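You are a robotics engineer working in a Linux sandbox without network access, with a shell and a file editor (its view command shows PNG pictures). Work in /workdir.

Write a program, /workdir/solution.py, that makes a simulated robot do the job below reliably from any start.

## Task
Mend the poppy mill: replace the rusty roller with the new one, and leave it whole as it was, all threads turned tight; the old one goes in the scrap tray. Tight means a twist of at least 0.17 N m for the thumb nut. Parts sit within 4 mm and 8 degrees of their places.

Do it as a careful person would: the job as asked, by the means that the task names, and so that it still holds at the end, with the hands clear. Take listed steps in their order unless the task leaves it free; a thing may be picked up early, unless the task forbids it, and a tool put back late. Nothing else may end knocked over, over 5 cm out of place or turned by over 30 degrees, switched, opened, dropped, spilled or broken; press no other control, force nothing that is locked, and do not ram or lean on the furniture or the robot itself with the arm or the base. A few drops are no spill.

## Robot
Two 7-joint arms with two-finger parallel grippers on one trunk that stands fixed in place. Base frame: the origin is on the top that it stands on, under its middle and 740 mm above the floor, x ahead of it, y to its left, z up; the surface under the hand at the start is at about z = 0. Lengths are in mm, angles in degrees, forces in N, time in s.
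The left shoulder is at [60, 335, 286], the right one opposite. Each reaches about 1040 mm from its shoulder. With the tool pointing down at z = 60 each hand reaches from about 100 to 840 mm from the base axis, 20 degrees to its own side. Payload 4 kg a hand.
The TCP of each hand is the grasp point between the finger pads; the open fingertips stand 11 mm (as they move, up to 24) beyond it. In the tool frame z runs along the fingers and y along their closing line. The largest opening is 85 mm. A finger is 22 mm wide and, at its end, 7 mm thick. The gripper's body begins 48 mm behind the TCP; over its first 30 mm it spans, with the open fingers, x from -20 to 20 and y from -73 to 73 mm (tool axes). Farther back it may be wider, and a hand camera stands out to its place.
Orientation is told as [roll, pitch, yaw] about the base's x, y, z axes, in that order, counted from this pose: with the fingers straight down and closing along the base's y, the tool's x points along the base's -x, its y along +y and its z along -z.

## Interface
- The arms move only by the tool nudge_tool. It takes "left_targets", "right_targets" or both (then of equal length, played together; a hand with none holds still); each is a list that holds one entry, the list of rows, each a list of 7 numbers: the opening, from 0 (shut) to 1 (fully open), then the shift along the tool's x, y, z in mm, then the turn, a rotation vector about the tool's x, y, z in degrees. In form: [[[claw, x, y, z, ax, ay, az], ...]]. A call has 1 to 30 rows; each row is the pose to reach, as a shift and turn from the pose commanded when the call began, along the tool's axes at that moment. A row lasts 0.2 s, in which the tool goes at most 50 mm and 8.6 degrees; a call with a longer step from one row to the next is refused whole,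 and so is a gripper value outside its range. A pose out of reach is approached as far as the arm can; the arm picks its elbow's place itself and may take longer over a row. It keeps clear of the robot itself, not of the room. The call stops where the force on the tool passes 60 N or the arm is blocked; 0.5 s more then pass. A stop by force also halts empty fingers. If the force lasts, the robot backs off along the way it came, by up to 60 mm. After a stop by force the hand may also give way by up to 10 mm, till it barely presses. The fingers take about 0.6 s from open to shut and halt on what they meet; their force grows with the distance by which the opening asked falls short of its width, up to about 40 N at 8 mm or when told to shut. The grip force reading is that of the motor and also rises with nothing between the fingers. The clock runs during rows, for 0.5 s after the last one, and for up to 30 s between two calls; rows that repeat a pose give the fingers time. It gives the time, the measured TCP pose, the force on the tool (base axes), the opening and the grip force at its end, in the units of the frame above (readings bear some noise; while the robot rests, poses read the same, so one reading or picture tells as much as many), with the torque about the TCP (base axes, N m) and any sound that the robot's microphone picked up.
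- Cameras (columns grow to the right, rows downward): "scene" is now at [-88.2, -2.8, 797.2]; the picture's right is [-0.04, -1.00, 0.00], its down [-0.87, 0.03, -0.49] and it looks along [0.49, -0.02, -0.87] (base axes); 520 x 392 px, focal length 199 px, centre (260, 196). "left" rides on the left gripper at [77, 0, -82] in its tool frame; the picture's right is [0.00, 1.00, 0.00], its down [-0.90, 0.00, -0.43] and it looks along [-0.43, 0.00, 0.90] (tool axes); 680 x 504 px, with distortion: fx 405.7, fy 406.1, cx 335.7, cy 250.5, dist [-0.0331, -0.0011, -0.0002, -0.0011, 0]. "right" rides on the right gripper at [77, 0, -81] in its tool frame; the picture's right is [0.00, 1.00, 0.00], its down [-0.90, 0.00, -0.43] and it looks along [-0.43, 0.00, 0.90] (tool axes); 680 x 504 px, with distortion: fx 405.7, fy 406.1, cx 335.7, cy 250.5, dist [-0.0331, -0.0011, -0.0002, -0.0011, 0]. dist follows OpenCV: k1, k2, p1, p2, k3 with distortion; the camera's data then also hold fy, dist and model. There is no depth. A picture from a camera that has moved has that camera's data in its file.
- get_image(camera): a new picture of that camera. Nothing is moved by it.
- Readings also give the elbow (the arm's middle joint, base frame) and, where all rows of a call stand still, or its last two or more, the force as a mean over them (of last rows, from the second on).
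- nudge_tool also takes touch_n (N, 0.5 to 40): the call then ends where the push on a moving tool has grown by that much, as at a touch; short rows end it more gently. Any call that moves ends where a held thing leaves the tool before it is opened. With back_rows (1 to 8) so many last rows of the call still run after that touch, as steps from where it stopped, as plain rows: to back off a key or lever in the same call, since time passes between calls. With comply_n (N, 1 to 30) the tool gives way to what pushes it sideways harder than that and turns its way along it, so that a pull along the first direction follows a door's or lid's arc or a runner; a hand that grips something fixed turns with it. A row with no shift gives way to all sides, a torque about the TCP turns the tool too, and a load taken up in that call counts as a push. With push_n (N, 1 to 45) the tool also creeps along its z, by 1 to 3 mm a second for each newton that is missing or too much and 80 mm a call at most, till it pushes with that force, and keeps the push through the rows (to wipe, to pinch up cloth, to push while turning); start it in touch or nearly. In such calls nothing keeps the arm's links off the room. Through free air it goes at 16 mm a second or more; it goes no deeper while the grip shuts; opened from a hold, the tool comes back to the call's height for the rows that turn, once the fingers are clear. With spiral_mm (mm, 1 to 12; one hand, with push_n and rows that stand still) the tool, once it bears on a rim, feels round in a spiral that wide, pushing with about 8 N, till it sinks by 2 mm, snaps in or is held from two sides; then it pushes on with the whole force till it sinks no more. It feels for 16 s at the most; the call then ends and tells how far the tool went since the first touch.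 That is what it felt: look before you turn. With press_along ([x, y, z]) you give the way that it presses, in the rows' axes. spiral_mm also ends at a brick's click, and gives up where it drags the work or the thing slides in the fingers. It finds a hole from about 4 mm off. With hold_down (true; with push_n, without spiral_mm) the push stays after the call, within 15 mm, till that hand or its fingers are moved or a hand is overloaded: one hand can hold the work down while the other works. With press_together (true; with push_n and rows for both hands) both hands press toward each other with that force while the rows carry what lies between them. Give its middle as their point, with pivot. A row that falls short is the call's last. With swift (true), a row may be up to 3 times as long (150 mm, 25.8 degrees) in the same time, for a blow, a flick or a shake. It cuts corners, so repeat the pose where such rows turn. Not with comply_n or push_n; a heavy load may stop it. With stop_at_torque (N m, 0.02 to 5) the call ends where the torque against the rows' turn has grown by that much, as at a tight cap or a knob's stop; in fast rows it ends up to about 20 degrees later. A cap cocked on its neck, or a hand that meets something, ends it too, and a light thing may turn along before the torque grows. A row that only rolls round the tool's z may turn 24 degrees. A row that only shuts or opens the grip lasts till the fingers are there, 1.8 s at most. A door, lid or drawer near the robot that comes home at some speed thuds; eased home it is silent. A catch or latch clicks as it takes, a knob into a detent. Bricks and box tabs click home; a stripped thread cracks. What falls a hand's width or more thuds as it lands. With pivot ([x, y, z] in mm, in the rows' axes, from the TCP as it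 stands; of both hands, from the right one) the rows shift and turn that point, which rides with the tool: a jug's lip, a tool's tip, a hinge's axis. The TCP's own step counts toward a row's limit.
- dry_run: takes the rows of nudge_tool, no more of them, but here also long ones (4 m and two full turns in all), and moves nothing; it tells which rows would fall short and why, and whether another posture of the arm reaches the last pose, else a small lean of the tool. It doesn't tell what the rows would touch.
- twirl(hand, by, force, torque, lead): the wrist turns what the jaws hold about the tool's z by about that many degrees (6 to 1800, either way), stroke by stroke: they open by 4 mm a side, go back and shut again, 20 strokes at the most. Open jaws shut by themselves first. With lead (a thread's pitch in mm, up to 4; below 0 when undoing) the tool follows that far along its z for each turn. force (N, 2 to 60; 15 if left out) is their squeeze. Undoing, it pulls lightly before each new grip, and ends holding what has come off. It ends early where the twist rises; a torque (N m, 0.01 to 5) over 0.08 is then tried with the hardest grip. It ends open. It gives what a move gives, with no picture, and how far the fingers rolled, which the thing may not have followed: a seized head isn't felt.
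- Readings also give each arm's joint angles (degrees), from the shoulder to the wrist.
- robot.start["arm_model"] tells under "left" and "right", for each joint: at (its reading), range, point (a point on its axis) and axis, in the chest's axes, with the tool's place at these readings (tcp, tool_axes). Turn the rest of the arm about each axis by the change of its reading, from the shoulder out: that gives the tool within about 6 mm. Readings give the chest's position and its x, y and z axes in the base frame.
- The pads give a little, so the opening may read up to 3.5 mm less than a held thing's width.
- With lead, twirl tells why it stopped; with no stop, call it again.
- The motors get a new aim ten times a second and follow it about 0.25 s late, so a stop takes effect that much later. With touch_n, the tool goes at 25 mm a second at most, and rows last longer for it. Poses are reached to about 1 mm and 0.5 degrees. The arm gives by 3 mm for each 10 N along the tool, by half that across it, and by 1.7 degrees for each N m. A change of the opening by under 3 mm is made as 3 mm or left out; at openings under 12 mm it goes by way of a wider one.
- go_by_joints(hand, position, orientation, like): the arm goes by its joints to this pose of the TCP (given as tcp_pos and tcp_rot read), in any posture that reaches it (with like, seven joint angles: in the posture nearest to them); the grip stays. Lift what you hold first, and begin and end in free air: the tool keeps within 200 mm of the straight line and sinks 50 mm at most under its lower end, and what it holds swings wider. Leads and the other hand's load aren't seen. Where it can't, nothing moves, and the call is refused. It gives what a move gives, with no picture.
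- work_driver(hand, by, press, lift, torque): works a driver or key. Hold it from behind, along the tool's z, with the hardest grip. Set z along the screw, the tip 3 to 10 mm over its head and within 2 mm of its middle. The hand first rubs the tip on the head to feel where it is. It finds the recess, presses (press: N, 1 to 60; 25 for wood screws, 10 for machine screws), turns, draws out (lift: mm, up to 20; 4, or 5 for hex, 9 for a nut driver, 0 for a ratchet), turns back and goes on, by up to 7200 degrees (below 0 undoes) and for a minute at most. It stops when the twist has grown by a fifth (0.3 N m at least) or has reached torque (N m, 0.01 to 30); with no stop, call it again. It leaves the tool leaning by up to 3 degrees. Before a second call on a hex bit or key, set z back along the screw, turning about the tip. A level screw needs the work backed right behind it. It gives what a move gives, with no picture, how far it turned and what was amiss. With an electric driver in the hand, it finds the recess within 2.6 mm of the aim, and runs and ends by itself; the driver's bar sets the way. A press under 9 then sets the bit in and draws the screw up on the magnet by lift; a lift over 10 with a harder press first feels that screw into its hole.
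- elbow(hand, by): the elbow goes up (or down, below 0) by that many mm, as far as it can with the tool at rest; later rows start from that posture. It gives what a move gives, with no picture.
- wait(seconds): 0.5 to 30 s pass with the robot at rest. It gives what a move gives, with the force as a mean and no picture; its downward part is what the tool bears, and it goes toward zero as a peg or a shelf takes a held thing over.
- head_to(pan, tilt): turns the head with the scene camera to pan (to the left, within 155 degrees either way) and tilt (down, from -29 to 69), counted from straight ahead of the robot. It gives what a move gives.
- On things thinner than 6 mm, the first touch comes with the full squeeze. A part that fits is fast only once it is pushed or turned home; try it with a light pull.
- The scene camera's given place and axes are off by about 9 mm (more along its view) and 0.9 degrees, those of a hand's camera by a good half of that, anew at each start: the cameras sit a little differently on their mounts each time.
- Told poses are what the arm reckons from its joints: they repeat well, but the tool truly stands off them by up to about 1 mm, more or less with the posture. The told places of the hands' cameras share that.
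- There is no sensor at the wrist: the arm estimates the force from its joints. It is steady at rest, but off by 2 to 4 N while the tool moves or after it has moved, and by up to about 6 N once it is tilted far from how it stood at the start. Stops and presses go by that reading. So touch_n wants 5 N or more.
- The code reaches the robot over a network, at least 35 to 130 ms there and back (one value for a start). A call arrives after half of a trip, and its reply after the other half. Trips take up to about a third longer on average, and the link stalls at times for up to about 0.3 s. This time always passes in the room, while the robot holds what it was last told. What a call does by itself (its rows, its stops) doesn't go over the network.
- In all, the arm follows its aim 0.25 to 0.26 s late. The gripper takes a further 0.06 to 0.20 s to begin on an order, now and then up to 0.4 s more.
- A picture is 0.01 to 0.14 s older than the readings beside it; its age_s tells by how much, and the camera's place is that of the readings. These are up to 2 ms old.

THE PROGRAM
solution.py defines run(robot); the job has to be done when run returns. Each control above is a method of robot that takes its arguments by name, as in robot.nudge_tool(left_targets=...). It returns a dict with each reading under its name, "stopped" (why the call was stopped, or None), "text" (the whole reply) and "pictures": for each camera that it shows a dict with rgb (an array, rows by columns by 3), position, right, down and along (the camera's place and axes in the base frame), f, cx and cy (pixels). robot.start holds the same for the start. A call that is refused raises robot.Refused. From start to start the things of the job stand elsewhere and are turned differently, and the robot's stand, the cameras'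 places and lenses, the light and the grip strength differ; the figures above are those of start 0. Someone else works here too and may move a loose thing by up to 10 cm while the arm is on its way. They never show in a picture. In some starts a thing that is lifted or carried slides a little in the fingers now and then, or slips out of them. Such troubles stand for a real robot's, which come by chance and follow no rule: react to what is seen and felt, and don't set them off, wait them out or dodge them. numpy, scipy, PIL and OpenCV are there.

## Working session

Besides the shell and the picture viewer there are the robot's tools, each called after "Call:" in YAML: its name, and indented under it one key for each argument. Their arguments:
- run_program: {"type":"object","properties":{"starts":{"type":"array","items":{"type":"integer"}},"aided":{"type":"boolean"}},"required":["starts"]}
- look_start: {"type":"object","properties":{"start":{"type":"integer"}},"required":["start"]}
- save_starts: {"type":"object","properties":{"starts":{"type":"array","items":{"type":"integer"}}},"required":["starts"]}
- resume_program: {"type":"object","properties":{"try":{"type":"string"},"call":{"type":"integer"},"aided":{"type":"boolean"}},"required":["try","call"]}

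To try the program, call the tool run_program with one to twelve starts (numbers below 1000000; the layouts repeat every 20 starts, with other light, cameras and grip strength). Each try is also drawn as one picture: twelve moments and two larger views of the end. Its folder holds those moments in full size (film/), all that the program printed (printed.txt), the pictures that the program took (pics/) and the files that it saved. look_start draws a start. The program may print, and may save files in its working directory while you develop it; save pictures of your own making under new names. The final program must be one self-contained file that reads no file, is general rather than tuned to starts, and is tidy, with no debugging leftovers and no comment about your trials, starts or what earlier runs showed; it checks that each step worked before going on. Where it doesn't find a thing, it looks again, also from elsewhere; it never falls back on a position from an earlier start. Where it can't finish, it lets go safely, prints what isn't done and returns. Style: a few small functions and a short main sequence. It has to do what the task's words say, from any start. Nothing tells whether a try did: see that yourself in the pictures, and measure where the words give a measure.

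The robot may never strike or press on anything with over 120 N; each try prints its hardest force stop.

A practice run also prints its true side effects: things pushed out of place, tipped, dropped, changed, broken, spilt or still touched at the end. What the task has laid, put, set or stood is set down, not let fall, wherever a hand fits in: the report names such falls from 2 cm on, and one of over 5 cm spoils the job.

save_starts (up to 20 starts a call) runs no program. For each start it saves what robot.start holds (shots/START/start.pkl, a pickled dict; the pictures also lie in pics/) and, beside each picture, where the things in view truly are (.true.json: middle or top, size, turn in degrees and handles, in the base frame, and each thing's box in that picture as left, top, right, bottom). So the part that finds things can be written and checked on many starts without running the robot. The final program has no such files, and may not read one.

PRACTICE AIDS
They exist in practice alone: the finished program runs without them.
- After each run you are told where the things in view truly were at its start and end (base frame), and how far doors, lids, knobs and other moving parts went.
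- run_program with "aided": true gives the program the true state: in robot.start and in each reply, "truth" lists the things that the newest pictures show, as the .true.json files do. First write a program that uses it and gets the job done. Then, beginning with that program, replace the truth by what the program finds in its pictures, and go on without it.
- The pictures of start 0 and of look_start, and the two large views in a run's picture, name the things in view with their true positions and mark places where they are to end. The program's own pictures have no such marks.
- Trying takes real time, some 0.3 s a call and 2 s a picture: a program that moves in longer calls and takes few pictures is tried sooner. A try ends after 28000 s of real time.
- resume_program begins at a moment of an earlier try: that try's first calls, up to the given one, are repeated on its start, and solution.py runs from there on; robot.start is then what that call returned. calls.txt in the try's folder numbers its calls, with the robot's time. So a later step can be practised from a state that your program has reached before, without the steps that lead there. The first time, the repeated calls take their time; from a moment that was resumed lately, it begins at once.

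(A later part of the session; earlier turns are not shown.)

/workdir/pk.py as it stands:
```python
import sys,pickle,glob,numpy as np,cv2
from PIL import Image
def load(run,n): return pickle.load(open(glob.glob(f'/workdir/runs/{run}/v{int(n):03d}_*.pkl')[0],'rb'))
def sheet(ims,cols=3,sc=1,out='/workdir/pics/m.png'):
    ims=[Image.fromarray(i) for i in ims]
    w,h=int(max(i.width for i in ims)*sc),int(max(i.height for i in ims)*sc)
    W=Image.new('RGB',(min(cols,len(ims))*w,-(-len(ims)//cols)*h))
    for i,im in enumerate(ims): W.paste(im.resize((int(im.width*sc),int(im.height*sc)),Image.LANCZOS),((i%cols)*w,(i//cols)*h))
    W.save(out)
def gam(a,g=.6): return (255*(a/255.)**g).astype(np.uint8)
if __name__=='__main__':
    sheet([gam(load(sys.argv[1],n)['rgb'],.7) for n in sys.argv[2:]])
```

```bash
cd /workdir; cat src/f_*.py
```

```text
# ---------------------------------------------------------------- finding

def overview(robot):
    """The rough poses of the board and of the tray at its one end, from the head's camera."""
    for pan in (0, -25, 25):
        robot.head_to(pan=pan, tilt=60)
        shot = Shot(robot.get_image(camera="scene")["pictures"]["scene"], np.eye(4))
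        tray = search([shot], TRAY, frame(350, 0, BOARD_TOP), (250, 600, 0), 90)
        ends = [tray.pose @ frame(yaw=yaw) @ frame(-250, 0, -BOARD_TOP) for yaw in (0, 180)]
        board = first_best([search([shot], BOARD, guess, (80, 80, 30), 5, LEVEL) for guess in ends])
        if tray.support > TRAY.needed and board.support > BOARD.needed:
            return at_height(board.pose, 0), tray.pose
    raise Impasse("the board and the tray are not in sight")


class Bench:
    """The arms, and what is known of the things on the table."""

    def __init__(self, robot):
        board, tray = overview(robot)
        self.board, self.tray = Thing("board", BOARD, board), Thing("tray", TRAY, tray)
        self.mill = mill = Thing("mill", STAND, raised(board, BOARD_TOP))
        self.hopper = Thing("hopper", HOPPER, frame(z=83), mill)
        self.bridge = Thing("bridge", BRIDGE, frame(z=68), mill)
        self.nuts = [Thing("thumb nut", NUT, frame(side * STUD_X, 0, 103.5), mill) for side in SIDES]
        self.old_roller, self.crank_roller = (
            Thing(name, shape, frame(0, side * 17.5, 62, side * 90, 10), mill)
            for name, shape, side in (("rusty roller", RUSTY_ROLLER, -1), ("crank roller", STEEL_ROLLER, 1)))
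        self.new_roller = Thing("new roller", STEEL_ROLLER, board @ frame(-235, 0, 31), lost=True)
        self.things = [self.board, self.tray, mill, self.hopper, self.bridge, *self.nuts,
                       self.old_roller, self.crank_roller, self.new_roller]
        self.leaflet = Thing("leaflet", LEAFLET, frame(*board[:2, 3]))
        self.arms = [Arm(robot, name, self.things) for name in ("left", "right")]
        self.main, self.helper = sorted(self.arms, key=lambda arm: gap(arm.home, tray))

    def parts_on(self, thing):
        return [part for part in self.things if part.carrier is thing]

    def arm_for(self, point, usual):
        """The arm that can best look at a point, with the other one out of its way."""
        arm = min(self.arms, key=lambda arm: max(abs(arm.distance(point) - 440), 160) + 10 * (arm is not usual))
        self.make_room(arm)
        return arm

    def make_room(self, arm):
        for other in self.arms:
            if other is not arm:
                other.travel(other.home)


def check(bench, arm, thing, reach=10, lift=0):
    """Correct a thing's pose from where the hand is now; the thing counts as lost if it is not there."""
    parts = bench.parts_on(thing)
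    fit = search([arm.look([thing, *parts])], thing.shape.carrying(parts), thing.pose, (reach, reach, lift), 6)
    thing.lost = fit.support < thing.shape.needed or norm((fit.pose - thing.pose)[:2, 3]) > reach + 3
    if thing.lost:
        bench.mill.lost |= thing.carrier is bench.mill
        raise Trouble(f"the {thing.name} is not where it was")
    thing.note(fit.pose, thing.carrier)


def check_hold(bench, arm, part):
    """See whether the held part has slid down between the fingers."""
    before = part.pose
    check(bench, arm, part, 0, 14)
    part.note(at_height(before, part.pose[2, 3]) if gap(before, part.pose) > 2.5 else before, arm)


def lying(shots, shape, floor, reach, freedom=FLAT):
    """The best fit among all the ways in which the shape can lie on a floor, near the origin of that."""
    fits = []
    for tilt, heading, turn in shape.rests:
        pose = floor @ frame(yaw=heading, pitch=tilt)
        fits.append(fit := search(shots, shape, raised(pose, shape.depth(pose)), reach, turn, freedom))
        if shape.colour == "brass":
            fit.support = np.sqrt(fit.support * np.mean([shot.overlap(shape, fit.pose) for shot in shots]))
    return first_best(fits)


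def look_round(bench, arm, thing, spot):
    """The best fit for the thing near a spot. A part, which may lie any way, is then looked at from both sides."""
    def in_seat():
        return [] if thing.seat is None else [search(shots, shape, bench.mill.pose @ thing.seat, (12, 12, 0), 10)]

    sought = [thing, *bench.parts_on(thing)]
    shape, yaw = thing.shape.carrying(sought[1:]), yaw_of(thing.pose)
    arm = bench.arm_for(spot, arm)
    arm.travel(arm.viewpoint(spot, 120 if arm.load else 0))
    shots = [arm.look(sought)]
    fits = [lying(shots, shape, frame(*spot[:2], BOARD_TOP, yaw), (170, 170, 0))]
    if thing.shape is NUT:
        fits.append(lying(shots, shape, raised(bench.mill.pose, 92 if bench.bridge.carrier else 74), (56, 56, 0)))
    best = first_best(in_seat() + fits)
    if not shape.grip or best.support < 0.8 * shape.needed:
        return best
    arm = bench.arm_for(best.pose[:3, 3], arm)
    for aside in (80, -80):
        views = [arm.viewpoint(best.pose[:3, 3], aside, beyond, arm.clear_height() + 35) for beyond in (30, -40)]
        arm.travel(min(views, key=lambda view: arm.blindness(view, thing, best.pose)))
        shots.append(arm.look(sought))
    floors = [frame(*fit.pose[:2, 3], fit.pose[2, 3] - shape.depth(fit.pose), yaw)
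              for fit in fits if fit.support > 0.7 * best.support]
    return first_best(in_seat() + [lying(shots, shape, floor, (14, 14, height), freedom)
                                   for height, freedom in ((0, FLAT), (16, ASLANT)) for floor in floors], 0.1)


def find(bench, arm, thing):
    """Look for a thing where it was last, then in other places over the board."""
    last, fits = thing.pose[:3, 3], []
    others = apply(bench.board.pose, [(x, y, 0) for x in (-280, -90, 90, 280) for y in (-100, 80)])
    for spot in [last, *sorted(others, key=lambda point: norm(point - last))]:
        with suppress(arm.robot.Refused):
            fits.append(look_round(bench, arm, thing, spot))
            if fits[-1].support > thing.shape.needed + 0.1:
                break
    if any(fit.support > thing.shape.needed for fit in fits):
        pose = first_best(fits).pose
    elif thing.shape is NUT and bench.bridge.carrier:
        pose = bench.mill.pose @ ON_ROLLERS     # the one place that is still to be looked at
    else:
        raise Impasse(f"the {thing.name} is not to be found")
    seated = thing.seat is not None and gap(pose, bench.mill.pose @ thing.seat) < 9 and tilt_of(pose) < 20
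    thing.note(pose, bench.mill if seated else None)
    thing.lost = False


def calibrate(bench, arm):
    """Learn how the hand's camera sits on its mount, from views of the whole mill from several sides."""
    mill, parts = bench.mill, bench.parts_on(bench.mill)
    find(bench, arm, mill)
    shape, shots = STAND.carrying(parts), []
    over = frame(*mill.pose[:2, 3], 235, arm.bearing(mill.pose[:2, 3]) + 180)
    for view in (frame(0, 110, 40), frame(0, -110, 40), frame(yaw=-90), frame(yaw=90)):
        arm.travel(over @ view)
        shots.append(arm.look([mill, *parts]))
    fits = [search([shot], shape, mill.pose, (24, 24, 12), 3, LEVEL) for shot in shots]
    for _ in range(4):
        fits = [fit for fit in fits if fit.support > shape.needed]
        if len(fits) < 3:
            raise Trouble(f"the {arm.name} camera does not show the mill clearly")
        arm.mount, mill.place = solve_mount(fits)
        for shot in shots:
            shot.camera = shot.told @ arm.mount
        fits = [Fit([shot], shape, mill.pose, ASLANT) for shot in shots]


def survey(bench):
    calibrate(bench, bench.helper)
    find(bench, bench.helper, bench.new_roller)
    calibrate(bench, bench.main)
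    find(bench, bench.main, bench.tray)
    bench.board.place = search([bench.main.look()], BOARD, bench.board.pose, (40, 40, 0), 3).pose


def spot_rust(bench, arm):
    """See which of the two rollers in the open mill is the rusty one."""
    bench.make_room(arm)
    arm.travel(arm.viewpoint(bench.mill.pose[:3, 3]))
    shot, old, crank = arm.look(), bench.old_roller, bench.crank_roller

    def rustiness(seat):
        points = apply(bench.mill.pose @ seat, grid((8, 16, 0), 2))
        return shot.colour_score("rust", points, 0) - shot.colour_score("grey", points, 0)

    crank.seat, old.seat = crank.place, old.place = sorted((crank.seat, old.seat), key=rustiness)


# ---------------------------------------------------------------- choosing

def awkwardness(bench, arm, part, hand):
    """How hard this hand pose is on the arm, and how close it comes to other things."""
    points = apply(hand, np.vstack([gripper(part.shape.opening).points, HAND_BODY.points])[::2])
    rooms = [thing.shape.distance(thing.pose, points).min() for thing in [*bench.things, bench.leaflet]
             if thing is not part]
    return arm.strain(hand) + sum(max(0, 8 - room) / 4 + 2 * max(0, -room) for room in rooms)


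def best_grip(bench, arm, part):
    """The least cost of taking the part with this arm, and the part's pose in the hand that goes with it.

    A fallen nut is best taken across its head and with the hand leaning, so that leaning back sets it upright.
    """
    shape, pose, options = part.shape, part.pose, []
    fallen = shape is NUT and tilt_of(pose) > 20
    base = frame(*pose[:3, 3], np.degrees(np.arctan2(pose[1, 2], pose[0, 2]))) if fallen else pose
    floor = pose[2, 3] - shape.depth(pose) + 1.5
    for yaw, lean in product(shape.yaws, shape.leans):
        hand = base @ frame(yaw=yaw, pitch=lean) @ frame(z=shape.grip)
        hand = at_height(hand, max(hand[2, 3], floor + gripper(shape.width).depth(hand)))
        hold = inv(hand) @ pose
        if fallen and 0.2 < abs(hold[1, 2]) < 0.95:
            continue
        cost = awkwardness(bench, arm, part, hand) + (0 if part.carrier else 6 * arm.blindness(hand, part, pose) ** 2)
        cost += sum(2 for miss in part.misses if gap(hand, miss) < 25 and norm(turn_between(hand, miss)) < 10)
        if fallen:
            cost += abs(lean) / 40 + min(tilt_of(frame(pitch=back) @ hold) for back in shape.leans) / 15
        else:
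            cost += abs(lean) / (4 if shape is NUT else 10)
        if shape in (BRIDGE, HOPPER):
            cost += arm.strain(bench.mill.pose @ part.seat @ inv(hold))
        options.append((cost, hold))
    return min(options, key=lambda option: option[0])


def best_place(bench, arm, part, pose):
    """Of the poses that are as good as this one for the held part, the one that suits the arm best, with its cost."""
    options = []
    for yaw, lean in product(part.shape.yaws, part.shape.leans):
        goal = pose @ frame(yaw=yaw, pitch=lean) @ attitude(part.place)
        cost = abs(lean) / 10 + (tilt_of(goal) / 3 if part.shape is NUT else 0)
        options.append((cost + awkwardness(bench, arm, part, goal @ inv(part.place)), goal))
    return min(options, key=lambda option: option[0])


def free_spot(bench, arm, part):
    """A place on the board for the held part: in easy reach, with room for the hand, and near the tray."""
    local, board = grid((350, 110, 0), 10), bench.board.pose
    spots, outline = apply(board, local)[:, :2], part.shape.points[:, :2] @ board[:2, :2].T
    rooms = [600 - arm.distance(spots)] + [each.distance(spots) - 280 for each in bench.arms]
    for thing in bench.things:
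        points = thing.points()
        points = points[points[:, 2] > BOARD_TOP + 3]
        if thing is not part and len(points) > 3:
            sides = ConvexHull(points[:, :2], qhull_options="QJ").equations.T
            gaps = spots @ sides[:2] + sides[2] + (outline @ sides[:2]).min(axis=0)
            rooms.append(gaps.max(axis=1) - 15 - 0.45 * (points[:, 2].max() - BOARD_TOP))
    best = np.argmax(np.min(rooms, axis=0, initial=15) - norm(spots - bench.tray.pose[:2, 3], axis=1) / 30)
    goal = best_place(bench, arm, part, board @ frame(*local[best, :2], BOARD_TOP + part.shape.depth(board)))[1]
    return at_height(goal, BOARD_TOP + part.shape.depth(goal))


# ---------------------------------------------------------------- threads

STROKE = 230


def wind_up(bench, arm, nut, way):
    """Roll the open hand back for a stroke, and centre it on the nut with the fingertips clear of the bridge."""
    arm.roll_to(NUT.opening, way * STROKE / 2)
    arm.move(frame(*nut.pose[:2, 3], (bench.mill.pose @ nut.seat)[2, 3] + NUT.grip + 4.5, yaw_of(arm.pose)))


def unscrew(bench, arm, nut):
    """Turn the nut back, stroke by stroke, until it follows a light pull."""
    for _ in range(16):
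        wind_up(bench, arm, nut, -1)
        start = arm.pose[2, 3]
        arm.roll(0, -STROKE, -LEAD * STROKE / 360)
        if not arm.holds(nut):
            raise missed(arm, nut, "the fingers missed it")
        arm.move(raised(arm.pose, 4))
        rise = arm.pose[2, 3] - start
        if rise > 2.6:
            nut.place = at_height(nut.place, nut.seat[2, 3] + THREAD + rise)
            return
        nut.turns += STROKE / 360
    raise Trouble("it does not come off its thread")


def screw_down(bench, arm, nut):
    """Run the nut most of the way down with a grip too light to strip it, then tighten it by feel."""
    reach_round(bench, arm, nut)
    while nut.turns > 1:
        wind_up(bench, arm, nut, 1)
        arm.roll(NUT.width - 3, STROKE, LEAD * STROKE / 360 + 0.6)
        nut.turns -= STROKE / 360
    for _ in range(5):
        wind_up(bench, arm, nut, 0.7)
        reply = arm.read(arm.robot.twirl(hand=arm.name, by=720, force=20, torque=0.4, lead=LEAD))
        if "torque asked for" in reply["text"]:
            nut.turns, nut.place = 0, at_height(nut.place, nut.seat[2, 3])
            return
    raise Trouble("it does not get tight")


# ---------------------------------------------------------------- handling

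def missed(arm, part, reason):
    """Take note of a grip that failed, and make a Trouble of it."""
    part.misses.append(arm.pose)
    part.lost = True
    return Trouble(reason)


def reach_round(bench, arm, part):
    """Bring the open fingers down on both sides of the part, looking on the way. Returns its pose in the hand."""
    hold = best_grip(bench, arm, part)[1]
    arm.travel(raised(part.pose @ inv(hold), 50))
    arm.open_to(part.shape.opening)
    if part.carrier:
        check(bench, arm, part.carrier)
    check(bench, arm, part)
    arm.settle(raised(part.pose @ inv(hold), 30))
    stopped = arm.move(part.pose @ inv(hold), step=5, touch_n=10)
    short = arm.pose[2, 3] - (part.pose @ inv(hold))[2, 3] + 0.5 if stopped else 0
    if short > (7 if part.shape is NUT else 4.5):
        raise missed(arm, part, "the fingers met something on the way down")
    check(bench, arm, part, 3)
    arm.settle(raised(part.pose @ inv(hold), short))
    hold[::2, 3] = (inv(arm.pose) @ part.pose)[::2, 3]
    return hold


def pick(bench, arm, part):
    bench.make_room(arm)
    hold, part.done = reach_round(bench, arm, part), None
    if part.shape is NUT and part.carrier:
        unscrew(bench, arm, part)
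        hold = frame(z=(part.pose - arm.pose)[2, 3])
    arm.open_to(0)
    start = arm.pose
    if not arm.holds(part) or arm.move(raised(start, 28), step=4, touch_n=15) or not arm.holds(part):
        if arm.holds(part):
            arm.move(start, step=3, touch_n=8)
        raise missed(arm, part, "it did not come up with the hand")
    part.note(arm.pose @ hold, arm)


def lower(arm, part, goal):
    """Lower the held part toward the goal until it touches; tell how far above the goal that was."""
    hand = goal @ inv(part.place)
    arm.settle(raised(hand, 28))
    arm.move(raised(hand, -7), step=1.7, touch_n=6)
    return (part.pose - goal)[2, 3]


def let_go(arm, part, carrier=None):
    part.note(part.pose, carrier)
    arm.open_to(part.shape.opening)
    arm.move(raised(arm.pose, 50))


def set_down(bench, arm, part, goal):
    """A touch that comes early is tried once more: the part may have slid down, or something may lie there."""
    arm.travel(raised(goal @ inv(part.place), 28))
    if lower(arm, part, goal) > 4 and lower(arm, part, goal) > 14:
        arm.move(raised(arm.pose, 30))
        for thing in bench.things:
            thing.lost |= not thing.carrier and thing is not bench.board and gap(thing.pose, goal) < 200
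        raise Trouble("something is in the way")
    part.note(goal, arm)
    let_go(arm, part)
    part.lost = part.shape is NUT and tilt_of(goal) > 5
    if not part.lost:
        check(bench, arm, part, 20)


def park(bench, arm, part):
    set_down(bench, arm, part, free_spot(bench, arm, part))


def scrap(bench, arm, part):
    tray = bench.tray
    middle = tray.pose @ frame(z=TRAY_FLOOR + part.shape.depth(tray.pose), yaw=90)
    place = inv(tray.pose) @ best_place(bench, arm, part, middle)[1]
    arm.travel(raised(tray.pose @ place @ inv(part.place), 80))
    check(bench, arm, tray)
    set_down(bench, arm, part, tray.pose @ place)
    bench.new_roller.seat = part.seat


def insert(bench, arm, part):
    """Put the held part into its seat on the mill, feeling for the way in if it rests too high."""
    mill, seat = bench.mill, raised(part.seat, THREAD if part.shape is NUT else 0)
    if part.shape not in (BRIDGE, HOPPER):
        seat = inv(mill.pose) @ best_place(bench, arm, part, mill.pose @ seat)[1]
    arm.travel(raised(mill.pose @ seat @ inv(part.place), 55))
    check_hold(bench, arm, part)
    check(bench, arm, mill, 4)
    goal = mill.pose @ seat
    if lower(arm, part, goal) > 2:
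        arm.play(np.zeros((3, 6)), push_n=8, spiral_mm=4)
    if (part.pose - goal)[2, 3] > 3:
        arm.move(raised(arm.pose, 30))
        part.lost = True
        raise Trouble("it does not go into its seat")
    let_go(arm, part, mill)


def install(bench, arm, part):
    insert(bench, arm, part)
    if part.shape is NUT:
        screw_down(bench, arm, part)
        let_go(arm, part, bench.mill)
    check(bench, arm, bench.mill)
    check(bench, arm, part)
    if gap(part.place, part.seat) > 3.5:
        raise Trouble("it does not sit in its place")
    part.place = part.seat


# ---------------------------------------------------------------- the job

def trapped(bench, part):
    return part.shape is NUT and gap(part.pose, bench.mill.pose @ ON_ROLLERS) < 16


def to_do(bench):
    """The steps that are left. A nut that has dropped through the bridge is fetched once the mill is open."""
    covers = [bench.hopper, *bench.nuts, bench.bridge]
    steps = [(scrap, bench.old_roller)] + [(install, part) for part in [bench.new_roller, *reversed(covers)]]
    if bench.old_roller.done is not scrap or any(trapped(bench, nut) for nut in bench.nuts):
        steps = [(park, part) for part in sorted(covers, key=lambda part: trapped(bench, part))] + steps
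    return [(deliver, part) for deliver, part in steps if part.done is not deliver]


def take_step(bench):
    """Find what has gone astray, pick the next part up with the handier arm, and deliver it."""
    arm = next((arm for arm in bench.arms if arm.load), bench.main)
    for thing in bench.things:
        if thing.lost and thing is not arm.load:
            find(bench, arm, thing)
    deliver, part = to_do(bench)[0]
    if trapped(bench, part):
        find(bench, arm, part)
    if deliver is scrap and part.carrier is bench.mill:
        spot_rust(bench, arm)
    if not arm.load:
        arm = min(bench.arms, key=lambda arm: best_grip(bench, arm, part)[0] + 3 * (arm is bench.helper))
        pick(bench, arm, part)
    askew = part.lost or part.shape is NUT and tilt_of(part.place) > 5
    if arm.load is not part or askew and deliver is install:
        deliver, part = park, arm.load
    deliver(bench, arm, part)
    part.done = deliver


def mend(robot, bench):
    tries = Counter()
    while steps := to_do(bench):
        deliver, part = step = steps[0]
        tries[step] += 1
        if tries[step] > 12:
            raise Impasse(f"too many mishaps with the {part.name}")
        try:
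            take_step(bench)
        except (Trouble, robot.Refused) as trouble:
            print(f"On the way to {deliver.__name__} the {part.name}: {trouble}")
            for arm in bench.arms:
                if not arm.load:
                    arm.open_to(max(arm.asked, part.shape.opening))


def withdraw(bench):
    """Set down whatever is still held, and take the hands away."""
    for arm in sorted(bench.arms, key=lambda arm: not arm.load):
        try:
            if arm.load:
                part, goal = arm.load, free_spot(bench, arm, arm.load)
                arm.travel(raised(goal @ inv(part.place), 28))
                lower(arm, part, goal)
                let_go(arm, part)
            arm.travel(arm.home)
        except (Trouble, arm.robot.Refused) as trouble:
            print(f"The {arm.name} arm could not withdraw: {trouble}")


def run(robot):
    bench = None
    try:
        bench = Bench(robot)
        survey(bench)
        mend(robot, bench)
        print("The mill is mended, and the rusty roller is in the scrap tray.")
    except (Trouble, Impasse, robot.Refused) as trouble:
        undone = [f"{deliver.__name__} the {part.name}" for deliver, part in to_do(bench)] if bench else ["all of it"]
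        print(f"Stopped: {trouble}. Not done: {', '.join(undone)}.")
    if bench:
        withdraw(bench)
```

```bash
cd /workdir; cat dev/trace.py; cat dev/drop.py; wc -l dev/mock.py
```

```text
# ================= dev trace =================
import time as _time, pickle as _pickle, traceback as _tb
_LOG=open('log.txt','w'); _T0=_time.time(); _N=[0,0]; _LIMIT=3600; _real_print=print; _B=[None]
def _log(*a): _real_print(*a,file=_LOG,flush=True)
def print(*a): _log('PRINT',*a); _real_print(*a)
def _f(v,n=1): return ' '.join(('%.*f'%(n,x)) for x in np.ravel(v))
import warnings as _w; _w.simplefilter('ignore')
def _six(T): return np.r_[T[:3,3],Rotation.from_matrix(T[:3,:3]).as_euler('xyz',degrees=True)[::-1]]
class _Robot:
    def __init__(s,r): s.r=r; s.start=r.start; s.Refused=r.Refused; s.truth=None
    def __getattr__(s,name):
        def call(**kw):
            if _time.time()-_T0>_LIMIT: raise SystemExit('real time budget')
            _N[0]+=1
            try: r=getattr(s.r,name)(**kw)
            except s.Refused as e: _log('#%d REFUSED'%_N[0],name,e); raise
            if name=='get_image': s.truth=r.get('truth'); return r
            h=kw.get('hand') or ('left' if 'left_targets' in kw else 'right'); rows=kw.get(h+'_targets')
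            what=name[:5] if not rows else 'n%d[%s]%s'%(len(rows[0]),_f(rows[0][-1]),''.join(k[0] for k in kw if 'targets' not in k))
            extra=[l[:110] for l in r['text'].split('\n') if not l.startswith(('left_','right_','chest','head','time_s','truth')) and 'joints allow' not in l]
            _log('#%d t%.0f'%(_N[0],r['time_s']),h[0],what,'>',_f(r[h+'_tcp_pos']),'|',_f(r[h+'_tcp_rot']),'o',r[h+'_opening'],'F',_f(r[h+'_wrist_force'],0),'J',_f(r[h+'_joint angles'],0),*extra)
            return r
        return call
_look=Arm.look
def _look2(self,hidden=()):
    shot=_look(self,hidden); _N[1]+=1
    _pickle.dump(dict(shot.picture,rgb=cv2.imencode('.jpg',shot.picture['rgb'][...,::-1],[1,97,7,0x111111])[1],mount=self.mount,hand=self.pose,opening=self.opening,truth=self.robot.truth,name=self.name,
        things=[(t.name,t.pose,t in hidden,t.lost,t.carrier and t.carrier.name) for t in self.things]),open('s%03d.pkl'%_N[1],'wb'))
    return shot
Arm.look=_look2
_TN={'mill':('poppy mill stand',51.7),'bridge':('bearing bridge',12),'thumb nut':('thumb nut',-3),'hopper':('poppy hopper',43.7),'new roller':('roller',0),'rusty roller':('rusty roller',0),'tray':('scrap tray',11)}
_LAST=[None]; _first=first_best; _search=search; _lying=lying
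def search(*a):
    f=_search(*a); _LAST.append('%02.0f'%min(99,100*f.support)); return f
def lying(*a):
    k=len(_LAST); f=_lying(*a); _LAST[k:]=['%d:%02.0f/%d'%(len(a[0]),100*f.support,round(tilt_of(f.pose)))]; return f
def _seen(fn):
    def g(bench,arm,thing,*a):
        before=thing.pose; del _LAST[1:]; t0=_time.process_time()
        try: return fn(bench,arm,thing,*a)
        finally:
            n,dz=_TN[thing.name]; c=apply(thing.pose,(0,0,dz)); T=[t for t in arm.robot.truth or [] if t['name']==n and 'centre' in t]
            e=min(((c-t['centre'])@arm.pose[:3,:3] for t in T),key=norm,default=None)
            _log('  ',fn.__name__.upper(),thing.name,'s%d'%_N[1],*_LAST[1:],'at',_f(_six(thing.pose)),'moved',_f(_six(inv(before)@thing.pose)[:4]),'' if e is None else 'ERR '+_f(e),*(['tilt%d/%d'%(tilt_of(thing.pose),min(T,key=lambda t:norm(c-t['centre'])).get('tilt',0))] if T and n=='thumb nut' and fn.__name__=='find' else []),'cpu%.1f'%(_time.process_time()-t0))
    return g
check=_seen(check); find=_seen(find)
def _stage(fn):
    def g(bench,arm,*a):
        _log('==',fn.__name__,*[x.name for x in a if hasattr(x,'name')],'rt%d'%(_time.time()-_T0))
        _pickle.dump(dict(call=_N[0],things=[(t.place,t.seat,t.turns,t.lost,t.carrier and t.carrier.name) for t in bench.things],arms=[(x.mount,x.asked) for x in bench.arms]),open('state%04d.pkl'%_N[0],'wb'))
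        r=fn(bench,arm,*a)
        if fn.__name__=='calibrate': _log('   MOUNT',_f(_six(arm.mount),2),'mill',_f(_six(bench.mill.pose)))
        return r
    g.__name__=fn.__name__; return g
calibrate,pick,park,scrap,install,screw_down=map(_stage,(calibrate,pick,park,scrap,install,screw_down))
_run=run
def run(robot):
    try: _run(_Robot(robot))
    except BaseException: print(_tb.format_exc()[-900:])
    _log('END rt%d cpu%d'%(_time.time()-_T0,_time.process_time()))


# ================= dev: drop tests =================
_rng=np.random.default_rng(int(_time.time()*1000)%100000); _install=install
def _fall(bench,arm,part):
    part.note(part.pose,None); part.lost=True; arm.open_to(part.shape.opening); arm.robot.wait(seconds=2); _log('DROPPED',part.name,'rt%d'%(_time.time()-_T0))
def _drop(bench,arm,nut):
    goal=best_place(bench,arm,nut,bench.mill.pose@raised(nut.seat,THREAD))[1]
    arm.travel(frame(*_rng.normal(0,2.5,2))@raised(goal@inv(nut.place),_rng.uniform(20,45)))
    check_hold(bench,arm,nut); _fall(bench,arm,nut)
_park=park; _left=[2]
def park(bench,arm,part):
    if part.shape is NUT and tilt_of(part.place)<5 and _left[0]==2: _left[0]-=1; _drop(bench,arm,part); raise Trouble('dev drop')
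    return _park(bench,arm,part)
def install(bench,arm,part):
    if part.shape is NUT and _left[0]>0 and _time.time()-_T0<1900: _left[0]-=1; _drop(bench,arm,part); raise Trouble('dev drop')
    return _install(bench,arm,part)
_LIMIT=3300
107 dev/mock.py
```

```bash
cd /workdir; cat dev/mock.py; cat svlib.py; cat t_fall.py; cat sv.py; cat tv.py
```

```text
"""offline logic test: python3 dev/mock.py START [fault seed]"""
import os,sys; os.environ['OMP_NUM_THREADS']='1'; os.environ['OPENBLAS_NUM_THREADS']='1'
import glob,json,pickle
n=int(sys.argv[1]); os.makedirs(f'/tmp/mock{n}',exist_ok=True); os.chdir(f'/tmp/mock{n}')
src=''.join(open(f).read() for f in sorted(glob.glob('/workdir/src/[a-f]_*.py')))+open('/workdir/dev/trace.py').read()+(open('/workdir/dev/'+os.environ['X']+'.py').read() if 'X' in os.environ else ''); open('sol.py','w').write(src)
exec(compile(src,'sol.py','exec')); cv2.setNumThreads(1)
rng=np.random.default_rng(int(sys.argv[2]) if len(sys.argv)>2 else 0); FAULT=len(sys.argv)>2
st=pickle.load(open(f'/workdir/shots/{n}/start.pkl','rb')); TR={t['name']:t for t in json.load(open(f'/workdir/shots/{n}/pics/000_scene.true.json'))['things'] if 'centre' in t}
def P(name,z,a=0): return frame(*TR[name]['centre'][:2],z,TR[name]['yaw']+a)
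S=P('poppy mill stand',14)
W=[['board',BOARD,P('poppy mill board',0),(205,140,70),0],['scrap tray',TRAY,P('scrap tray',14),(120,125,130),11],['poppy mill stand',STAND,S,(30,50,120),51.7],['bearing bridge',BRIDGE,S@frame(z=68),(170,110,50),12],
 ['poppy hopper',HOPPER,S@frame(z=83),(30,40,170),43.7],['thumb nut',NUT,S@frame(41,0,103.5),(130,100,20),-3],['thumb nut',NUT,S@frame(-41,0,103.5),(130,100,20),-3],['rusty roller',RUSTY_ROLLER,S@frame(0,-17.5,62,90),(110,45,20),0],
 ['crank',STEEL_ROLLER,S@frame(0,17.5,62,90),(170,170,170),0],['roller',STEEL_ROLLER,P('roller',31,90),(170,170,170),0]]
def render(pic,C):
    pic=dict(pic,right=C[:3,0],down=C[:3,1],along=C[:3,2],position=C[:3,3]); h,w=pic['rgb'].shape[:2]; pic.pop('dist',0); pic.pop('fy',0)
    im=np.zeros((h,w,3),np.float32)+(215,195,130); zb=np.full((h,w),1e9); X,Y=np.meshgrid((np.arange(w)-pic['cx'])/pic['f'],(np.arange(h)-pic['cy'])/pic['f'])
    def pr(q): return q[:,:2]/np.maximum(q[:,2:],5)*pic['f']+(pic['cx'],pic['cy'])
    for name,sh,T,col,_ in W:
        L=inv(C)@T
        for sol,pl in list(zip(sh.solids,sh.planes))+[(np.vstack([q+(0,0,.05),q-(0,0,1)]),None) for q in sh.holes]:
            k=1 if pl is not None else .4
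            if pl is None: pl=np.unique(ConvexHull(sol).equations.round(5),axis=0)
            px=pr(apply(L,sol)); a=np.clip(px.min(0)-1,0,(w,h)).astype(int); b=np.clip(px.max(0)+2,0,(w,h)).astype(int); sl=np.s_[a[1]:b[1],a[0]:b[0]]
            if (b-a).min()<1: continue
            N=pl[:,:3]@L[:3,:3].T; d=pl[:,3]-N@L[:3,3]; s=X[sl][...,None]*N[:,0]+Y[sl][...,None]*N[:,1]+N[:,2]+1e-9; t=-d/s
            tin=np.where(s<0,t,0); z=tin.max(2); hit=(z<np.where(s>0,t,1e9).min(2))&(z<zb[sl])&(z>0)
            shade=(.65+(pl[:,:3]@T[:3,:3].T)@(.15,.1,.35))[tin.argmax(2)]*k
            zb[sl][hit]=z[hit]; im[sl][hit]=shade[hit][:,None]*col
    pic['rgb']=np.uint8(np.clip(cv2.GaussianBlur(im,(0,0),.7)+rng.normal(0,2,im.shape),0,255)); return pic
def floor(w):
    p=apply(inv(W[2][2]),w[2][:3,3]); sh=w[1]
    if sh is NUT and norm(p[:2])<9: return 88+sh.depth(w[2])
    if abs(p[0])<50 and abs(p[1])<30:
        seats={NUT:(41,0,123.5),BRIDGE:(0,0,82),HOPPER:(0,0,97)}.get(sh,(0,17.5,76))
        return seats[2]+(0 if norm(abs(p[:2])-seats[:2])<1.2 else 6)
    p=apply(inv(W[1][2]),w[2][:3,3]); return 14+sh.depth(w[2])+4*(abs(p[0])<74 and abs(p[1])<39)
class Mock:
    class Refused(Exception): pass
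    def __init__(s):
        s.start=st; s.t=0; s.H={h:frame(*st[h+'_tcp_pos'],*st[h+'_tcp_rot'][::-1]) for h in ('left','right')}; s.o={h:85 for h in s.H}; s.held={h:None for h in s.H}; s.thread={5:2190,6:2190}
        s.C={h:np.vstack([np.transpose([p[k] for k in ('right','down','along','position')]),[0,0,0,1]]) for h,p in st['pictures'].items()}
        for h in s.H: s.C[h]=inv(s.H[h])@s.C[h]
        s.E={h:frame(*rng.normal(0,(3,3,7,.2,.3,.3))) for h in s.C}
    def reply(s,stopped=None,text=''):
        r=dict(stopped=stopped,text=text+(stopped or ''),time_s=s.t)
        for h,H in s.H.items(): r.update({h+'_tcp_pos':H[:3,3].round(1),h+'_tcp_rot':_six(H)[3:][::-1].round(1),h+'_opening':s.o[h],h+'_wrist_force':[0],h+'_ft_torque':[0,0,0],h+'_joint angles':s.joints(h)})
        return r
    def joints(s,h):
        sd=1 if h=='left' else -1; w=apply(s.H[h],(0,0,310))-(60,335*sd,286); tw=-sd*wrap(yaw_of(s.H[h])-np.degrees(np.arctan2(w[1],w[0]))-180)
        return [norm(w),0,.6*tw,0,0,0,.5*tw]
    def head_to(s,**k): return s.reply()
    def wait(s,**k): return s.reply()
    def get_image(s,camera):
        C=s.H.get(camera,np.eye(4))@s.C[camera]; p=render(st['pictures'][camera],C@s.E[camera]); p.update(right=C[:3,0],down=C[:3,1],along=C[:3,2],position=C[:3,3])
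        return dict(pictures={camera:p},truth=[dict(name=w[0],centre=apply(w[2],(0,0,w[4])),tilt=tilt_of(w[2])) for w in W])
    def put(s,h,H):
        i=s.held[h]
        if i is not None: W[i][2]=H@inv(s.H[h])@W[i][2]
        s.H[h]=H
    def go_by_joints(s,hand,position,orientation,like): s.put(hand,frame(*position,*orientation[::-1])); s.t+=4; return s.reply()
    def claw(s,h,o):
        i=s.held[h]
        if i is not None:
            if o>W[i][1].width:
                s.held[h]=None; s.o[h]=o
                if s.thread.get(i,0)<=0:
                    if i in s.thread:
                        T=W[i][2]; t=tilt_of(T); W[i][2]=frame(*T[:3,3],np.degrees(np.arctan2(T[1,2],T[0,2])),0 if t<25 else 48 if t<66 else 90 if t<118 else 180)
                    if 'X' in os.environ and i in s.thread and W[i][2][2,3]>140: W[i][2]=W[2][2]@frame(3,1,100,rng.uniform(0,360),rng.choice([0,48,90,180]))
                    if W[i][2][2,3]-floor(W[i])>4: _log('FALL',W[i][0],W[i][2][2,3]-floor(W[i]))
                    W[i][2]=at_height(W[i][2],floor(W[i]))
            return
        for i,w in enumerate(W):
            if w[1].grip and o<w[1].width<s.o[h] and norm((inv(s.H[h])@w[2])[:3,3]+(0,0,w[1].grip))<12: s.held[h]=i; s.o[h]=w[1].width; return
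        s.o[h]=o
    def screw(s,i,a):
        s.thread[i]=float(np.clip(s.thread[i]+a,0,2190)); W[i][2]=at_height(W[i][2],123.5-s.thread[i]/365)
    def nudge_tool(s,touch_n=None,push_n=None,spiral_mm=None,**kw):
        (k,(rows,)),=[x for x in kw.items() if 'targets' in x[0]]; h=k[:-8]; rows=np.array(rows); assert len(rows)<=30
        d=np.diff(np.vstack([np.zeros(6),rows[:,1:]]),axis=0); assert norm(d[:,:3],axis=1).max()<=50 and norm(d[:,3:],axis=1).max()<=(8.6 if abs(d[:,3:5]).max()>0 else 24),d
        s.t+=.5+.2*len(rows); s.claw(h,rows[0,0]*85); r=rows[-1,1:]*(-1,1,-1,-1,1,-1); D=np.eye(4); D[:3,3]=r[:3]; D[:3,:3]=Rotation.from_rotvec(r[3:],degrees=True).as_matrix(); H=s.H[h]@D; i=s.held[h]
        if i in s.thread and floor(W[i])==123.5 and W[i][2][2,3]<124.5 and (abs(r[5])>20 or s.thread[i]>0):
            if abs(r[5])>20: s.screw(i,-r[5]); s.H[h]=H
            return s.reply('touch' if touch_n else None)
        s.put(h,H)
        if FAULT and i is None and r[2]<-15 and rng.random()<.04:
            w=min([w for w in W[3:] if w[2][2,3]<33],key=lambda w:gap(w[2],H),default=None)
            if w: w[2]=frame(*rng.uniform(-40,40,2))@w[2]@frame(yaw=rng.uniform(-30,30)); _log('FAULT moved',w[0])
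        if i is not None:
            w=W[i]
            if spiral_mm:
                p=apply(inv(W[2][2]),w[2][:3,3]); q=np.sign(p[:2])*{NUT:(41,0),BRIDGE:(0,0),HOPPER:(0,0)}.get(w[1],(0,17.5)); s.put(h,frame(*W[2][2][:2,:2]@(q-p[:2]),-20)@H)
            if w[2][2,3]<floor(w)-.3 and (r[2]<0 or spiral_mm): s.put(h,raised(s.H[h],floor(w)-w[2][2,3])); return s.reply('touch')
            if FAULT and r[2]>20 and rng.random()<(.15 if w[1] is NUT else .05):
                s.held[h]=None; s.o[h]=0; w[2]=at_height(w[2],floor(w)); _log('FAULT slip',w[0])
                if w[1] is NUT:
                    xy=apply(W[2][2],(rng.uniform(-70,70),rng.choice([-1,1])*rng.uniform(80,110),0))[:2] if floor(w)>40 else w[2][:2,3]
                    w[2]=frame(*xy,0,rng.uniform(0,360),rng.choice([0,48,90,90,180])); w[2]=at_height(w[2],floor(w))
                if floor(w)<40: w[2]=frame(*rng.uniform(-15,15,2))@w[2]
                return s.reply('the held thing left the tool')
        return s.reply()
    def twirl(s,hand,by,**k):
        s.claw(hand,0); i=s.held[hand]
        if i is None: return s.reply(text='hold nothing')
        s.screw(i,by); s.claw(hand,37); s.t+=50; return s.reply(text='stopped: the twist at the wrist rose to the torque asked for'*(s.thread[i]>=2190))
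run(Mock())
_real_print(n,'END',[(w[0][-6:],_f(_six(inv(W[2][2])@w[2])[:4],0)) for w in W[3:] if w[0] not in('crank','rusty roller')],'rusty',_f(_six(inv(W[1][2])@W[7][2])[:4],0))
exec(open('/workdir/sv.py').read().split("if __name__")[0])
import re
def checks(runglob,name,kind='CHECK'):
    for f in sorted(glob.glob(f'/workdir/runs/{runglob}/log.txt')):
        st=''
        for l in open(f):
            if l.startswith('=='): st=l.split()[1]
            m=re.search(kind+' '+name+r' s(\d+)',l)
            if m: yield f.split('/')[-2],int(m[1]),st,l
exec(open('/workdir/svlib.py').read())
src=open('src/f_job.py').read(); exec(src[src.index('def lying'):src.index('def look_round')])
def old(p):
    p['things']=[(n,T@frame(z=11.5) if n=='thumb nut' else T,h,l,c) for n,T,h,l,c in p['things']]; return p
ims=[]; _s=first_best
def first_best(fits,*a):
    if len(fits)==10: print(*['%02.0f'%(100*f.support) for f in fits],end=' ')
    return _s(fits,*a)
for run,ns,z in (('011_start215',(21,26,27),14),('011_start215',(27,24,26),14),('011_start219',(25,26,27),106),('011_start219',(25,),106),('011_start215',(21,),14)):
    ps=[old(sload(run,n)) for n in ns]; S=[sshot(p) for p in ps]; t=[t for t in ps[0]['truth'] if t['name']=='thumb nut' and t['tilt']>20][0]
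    for h,fr in ((0,FLAT),(16,ASLANT)):
        t0=time.process_time(); f=lying(S,NUT,frame(t['centre'][0]+4,t['centre'][1]-3,z),(14,14,h),fr)
        print(apply(f.pose,(0,0,-3))-t['centre'],tilt_of(f.pose),f.pose[:3,2],'cpu%.1f'%(time.process_time()-t0))
    ims+=[draw(s,[(NUT,f.pose)],k=4) for s in S]
print(t)
fitsheet(ims,5,220,220)
# view sNNN.pkl shots: python3 sv.py [-c] [-t] run:n ...   (-c crop round hidden things, draws believed (green) and true (red) outlines)
import sys
exec(open('/workdir/vis.py').read())
SH={'mill':STAND,'hopper':HOPPER,'bridge':BRIDGE,'thumb nut':NUT,'rusty roller':RUSTY_ROLLER,'crank roller':STEEL_ROLLER,'new roller':STEEL_ROLLER,'tray':TRAY,'board':BOARD}
def sload(run,n):
    p=pickle.load(open(glob.glob(f'/workdir/runs/{run}/s{int(n):03d}.pkl')[0],'rb')); p['rgb']=cv2.imdecode(p['rgb'],1)[...,::-1].copy(); return p
def sshot(p):
    return Shot(p,p['mount'],[(SH[n],T) for n,T,h,l,c in p['things'] if not(h or l or n in('board','tray'))]+[(gripper(p['opening']),p['hand'])])
if __name__=='__main__':
    ims=[]; fl=[a for a in sys.argv[1:] if a[0]=='-']
    for a in sys.argv[1:]:
        if a[0]=='-': continue
        run,n=a.split(':'); p=sload(run.replace('/','_start'),n); s=sshot(p)
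        items=[(SH[n],T) for n,T,h,l,c in p['things'] if h]
        if '-n' in fl: ims.append(gam(p['rgb'],.7))
        else: ims.append(draw(s,items,crop='-c' in fl,k=3 if '-c' in fl else 1))
    if '-c' in fl: fitsheet(ims,4,400,360)
    else: sheet(ims,2 if len(ims)<5 else 3,1 if len(ims)<5 else .75)
# crops round a thing (truth): python3 tv.py n=poppy\ hopper r=90 012/301:28 ...  (r=mm half size)
exec(open('/workdir/svlib.py').read())
ims=[]; R=70; N='thumb nut'; W=260
for a in sys.argv[1:]:
    if a[:2]=='r=': R=int(a[2:]); continue
    if a[:2]=='w=': W=int(a[2:]); continue
    if a[:2]=='n=': N=a[2:]; continue
    run,n=a.split(':'); p=sload(run.replace('/','_start'),n); s=sshot(p); h=[T for nm,T,h,l,c in p['things'] if h][0][:3,3]
    T=sorted([t for t in p['truth'] or [] if t['name']==N and 'centre' in t],key=lambda t:norm(t['centre']-h)-t.get('tilt',0))
    c=np.array(T[0]['centre']) if T else h; r=int(R*405/norm(c-s.eye)); print(a,T[:1] and [T[0][k] for k in ('centre','yaw','tilt')])
    ims.append(cv2.resize(gam(cv2.getRectSubPix(p['rgb'],(2*r,2*r),tuple(s.project(c))),.6),(W,W),interpolation=cv2.INTER_CUBIC))
sheet(ims,1300//W)
```

```bash
cd /workdir; python3 tv.py "n=poppy hopper" r=100 w=320 013/328:19 013/328:18 013/328:20 013/328:21 013/333:70 013/333:71 013/338:79 013/338:80; cat vis.py | head -40
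```

```text
013/328:19 [[424.0, -310.0, 49.0], -93.0, 66]
013/328:18 [[346.0, -15.0, 141.0], -106.0, 0]
013/328:20 [[424.0, -310.0, 49.0], -93.0, 66]
013/328:21 [[424.0, -310.0, 49.0], -93.0, 66]
013/333:70 [[379.0, -99.0, 52.0], -91.0, 55]
013/333:71 [[379.0, -99.0, 52.0], -91.0, 55]
013/338:79 [[350.0, -356.0, 51.0], 90.0, 55]
013/338:80 [[350.0, -356.0, 51.0], 90.0, 55]
import os; os.environ['OMP_NUM_THREADS']='1'; os.environ['OPENBLAS_NUM_THREADS']='1'
import glob,pickle,time
for f in sorted(glob.glob('/workdir/src/[a-d]_*.py')): exec(open(f).read())
from pk import sheet,gam,load
np.set_printoptions(precision=2,suppress=True,linewidth=170)
DOWN=np.diag([-1.,1,-1])
def pics(run,tag): return [dict(pickle.load(open(f,'rb')),file=f) for f in sorted(glob.glob(f'/workdir/runs/{run}/v*_{tag}.pkl'))]
def hand(p):
    H=np.eye(4); H[:3,:3]=p['R']@DOWN; H[:3,3]=p['p']; return H
def shot(p,mount=np.eye(4),scr=()): return Shot(p,mount,[(gripper(p['opening']),hand(p)),*scr])
def tru(p,name,dz): return [frame(*(np.array(t['centre'])-[0,0,dz]),t['yaw']) for t in p['truth'] if t['name']==name and 'centre' in t]
def six(T): return np.r_[T[:3,3],Rotation.from_matrix(T[:3,:3]).as_euler('xyz',degrees=True)[::-1]]
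def draw(s,items,crop=True,k=2,g=.6):
    im=cv2.resize(gam(s.picture['rgb'],g),None,fx=k,fy=k,interpolation=cv2.INTER_CUBIC); al=[]
    for shape,pose in items:
        pts,_=shape.outline(pose,s.eye); pts=pts[s.shows(apply(pose,pts))]; px=(s.project(apply(pose,pts))+.5)*k-.5; al.append(px)
        for x,y in px: cv2.circle(im,(int(x*16),int(y*16)),12,(0,255,0),-1,cv2.LINE_AA,4)
    if crop:
        al=np.vstack(al); a=np.maximum(al.min(0)-25,0).astype(int); b=(al.max(0)+25).astype(int); im=im[a[1]:b[1],a[0]:b[0]]
    return np.ascontiguousarray(im)
def fitsheet(ims,cols,w,h):
    sheet([cv2.resize(i,None,fx=min(w/i.shape[1],h/i.shape[0]),fy=min(w/i.shape[1],h/i.shape[0]),interpolation=cv2.INTER_AREA) for i in ims],cols)
KINDS={'poppy mill stand':(STAND,51.7,0),'bearing bridge':(BRIDGE,12,0),'thumb nut':(NUT,-3,0),'poppy hopper':(HOPPER,43.7,0),'roller':(STEEL_ROLLER,0,90),'rusty roller':(RUSTY_ROLLER,0,90),'scrap tray':(TRAY,11,0)}
def world(p):
    return [(n,sh,T@frame(yaw=a)) for n,(sh,dz,a) in KINDS.items() for T in tru(p,n,dz)]
```

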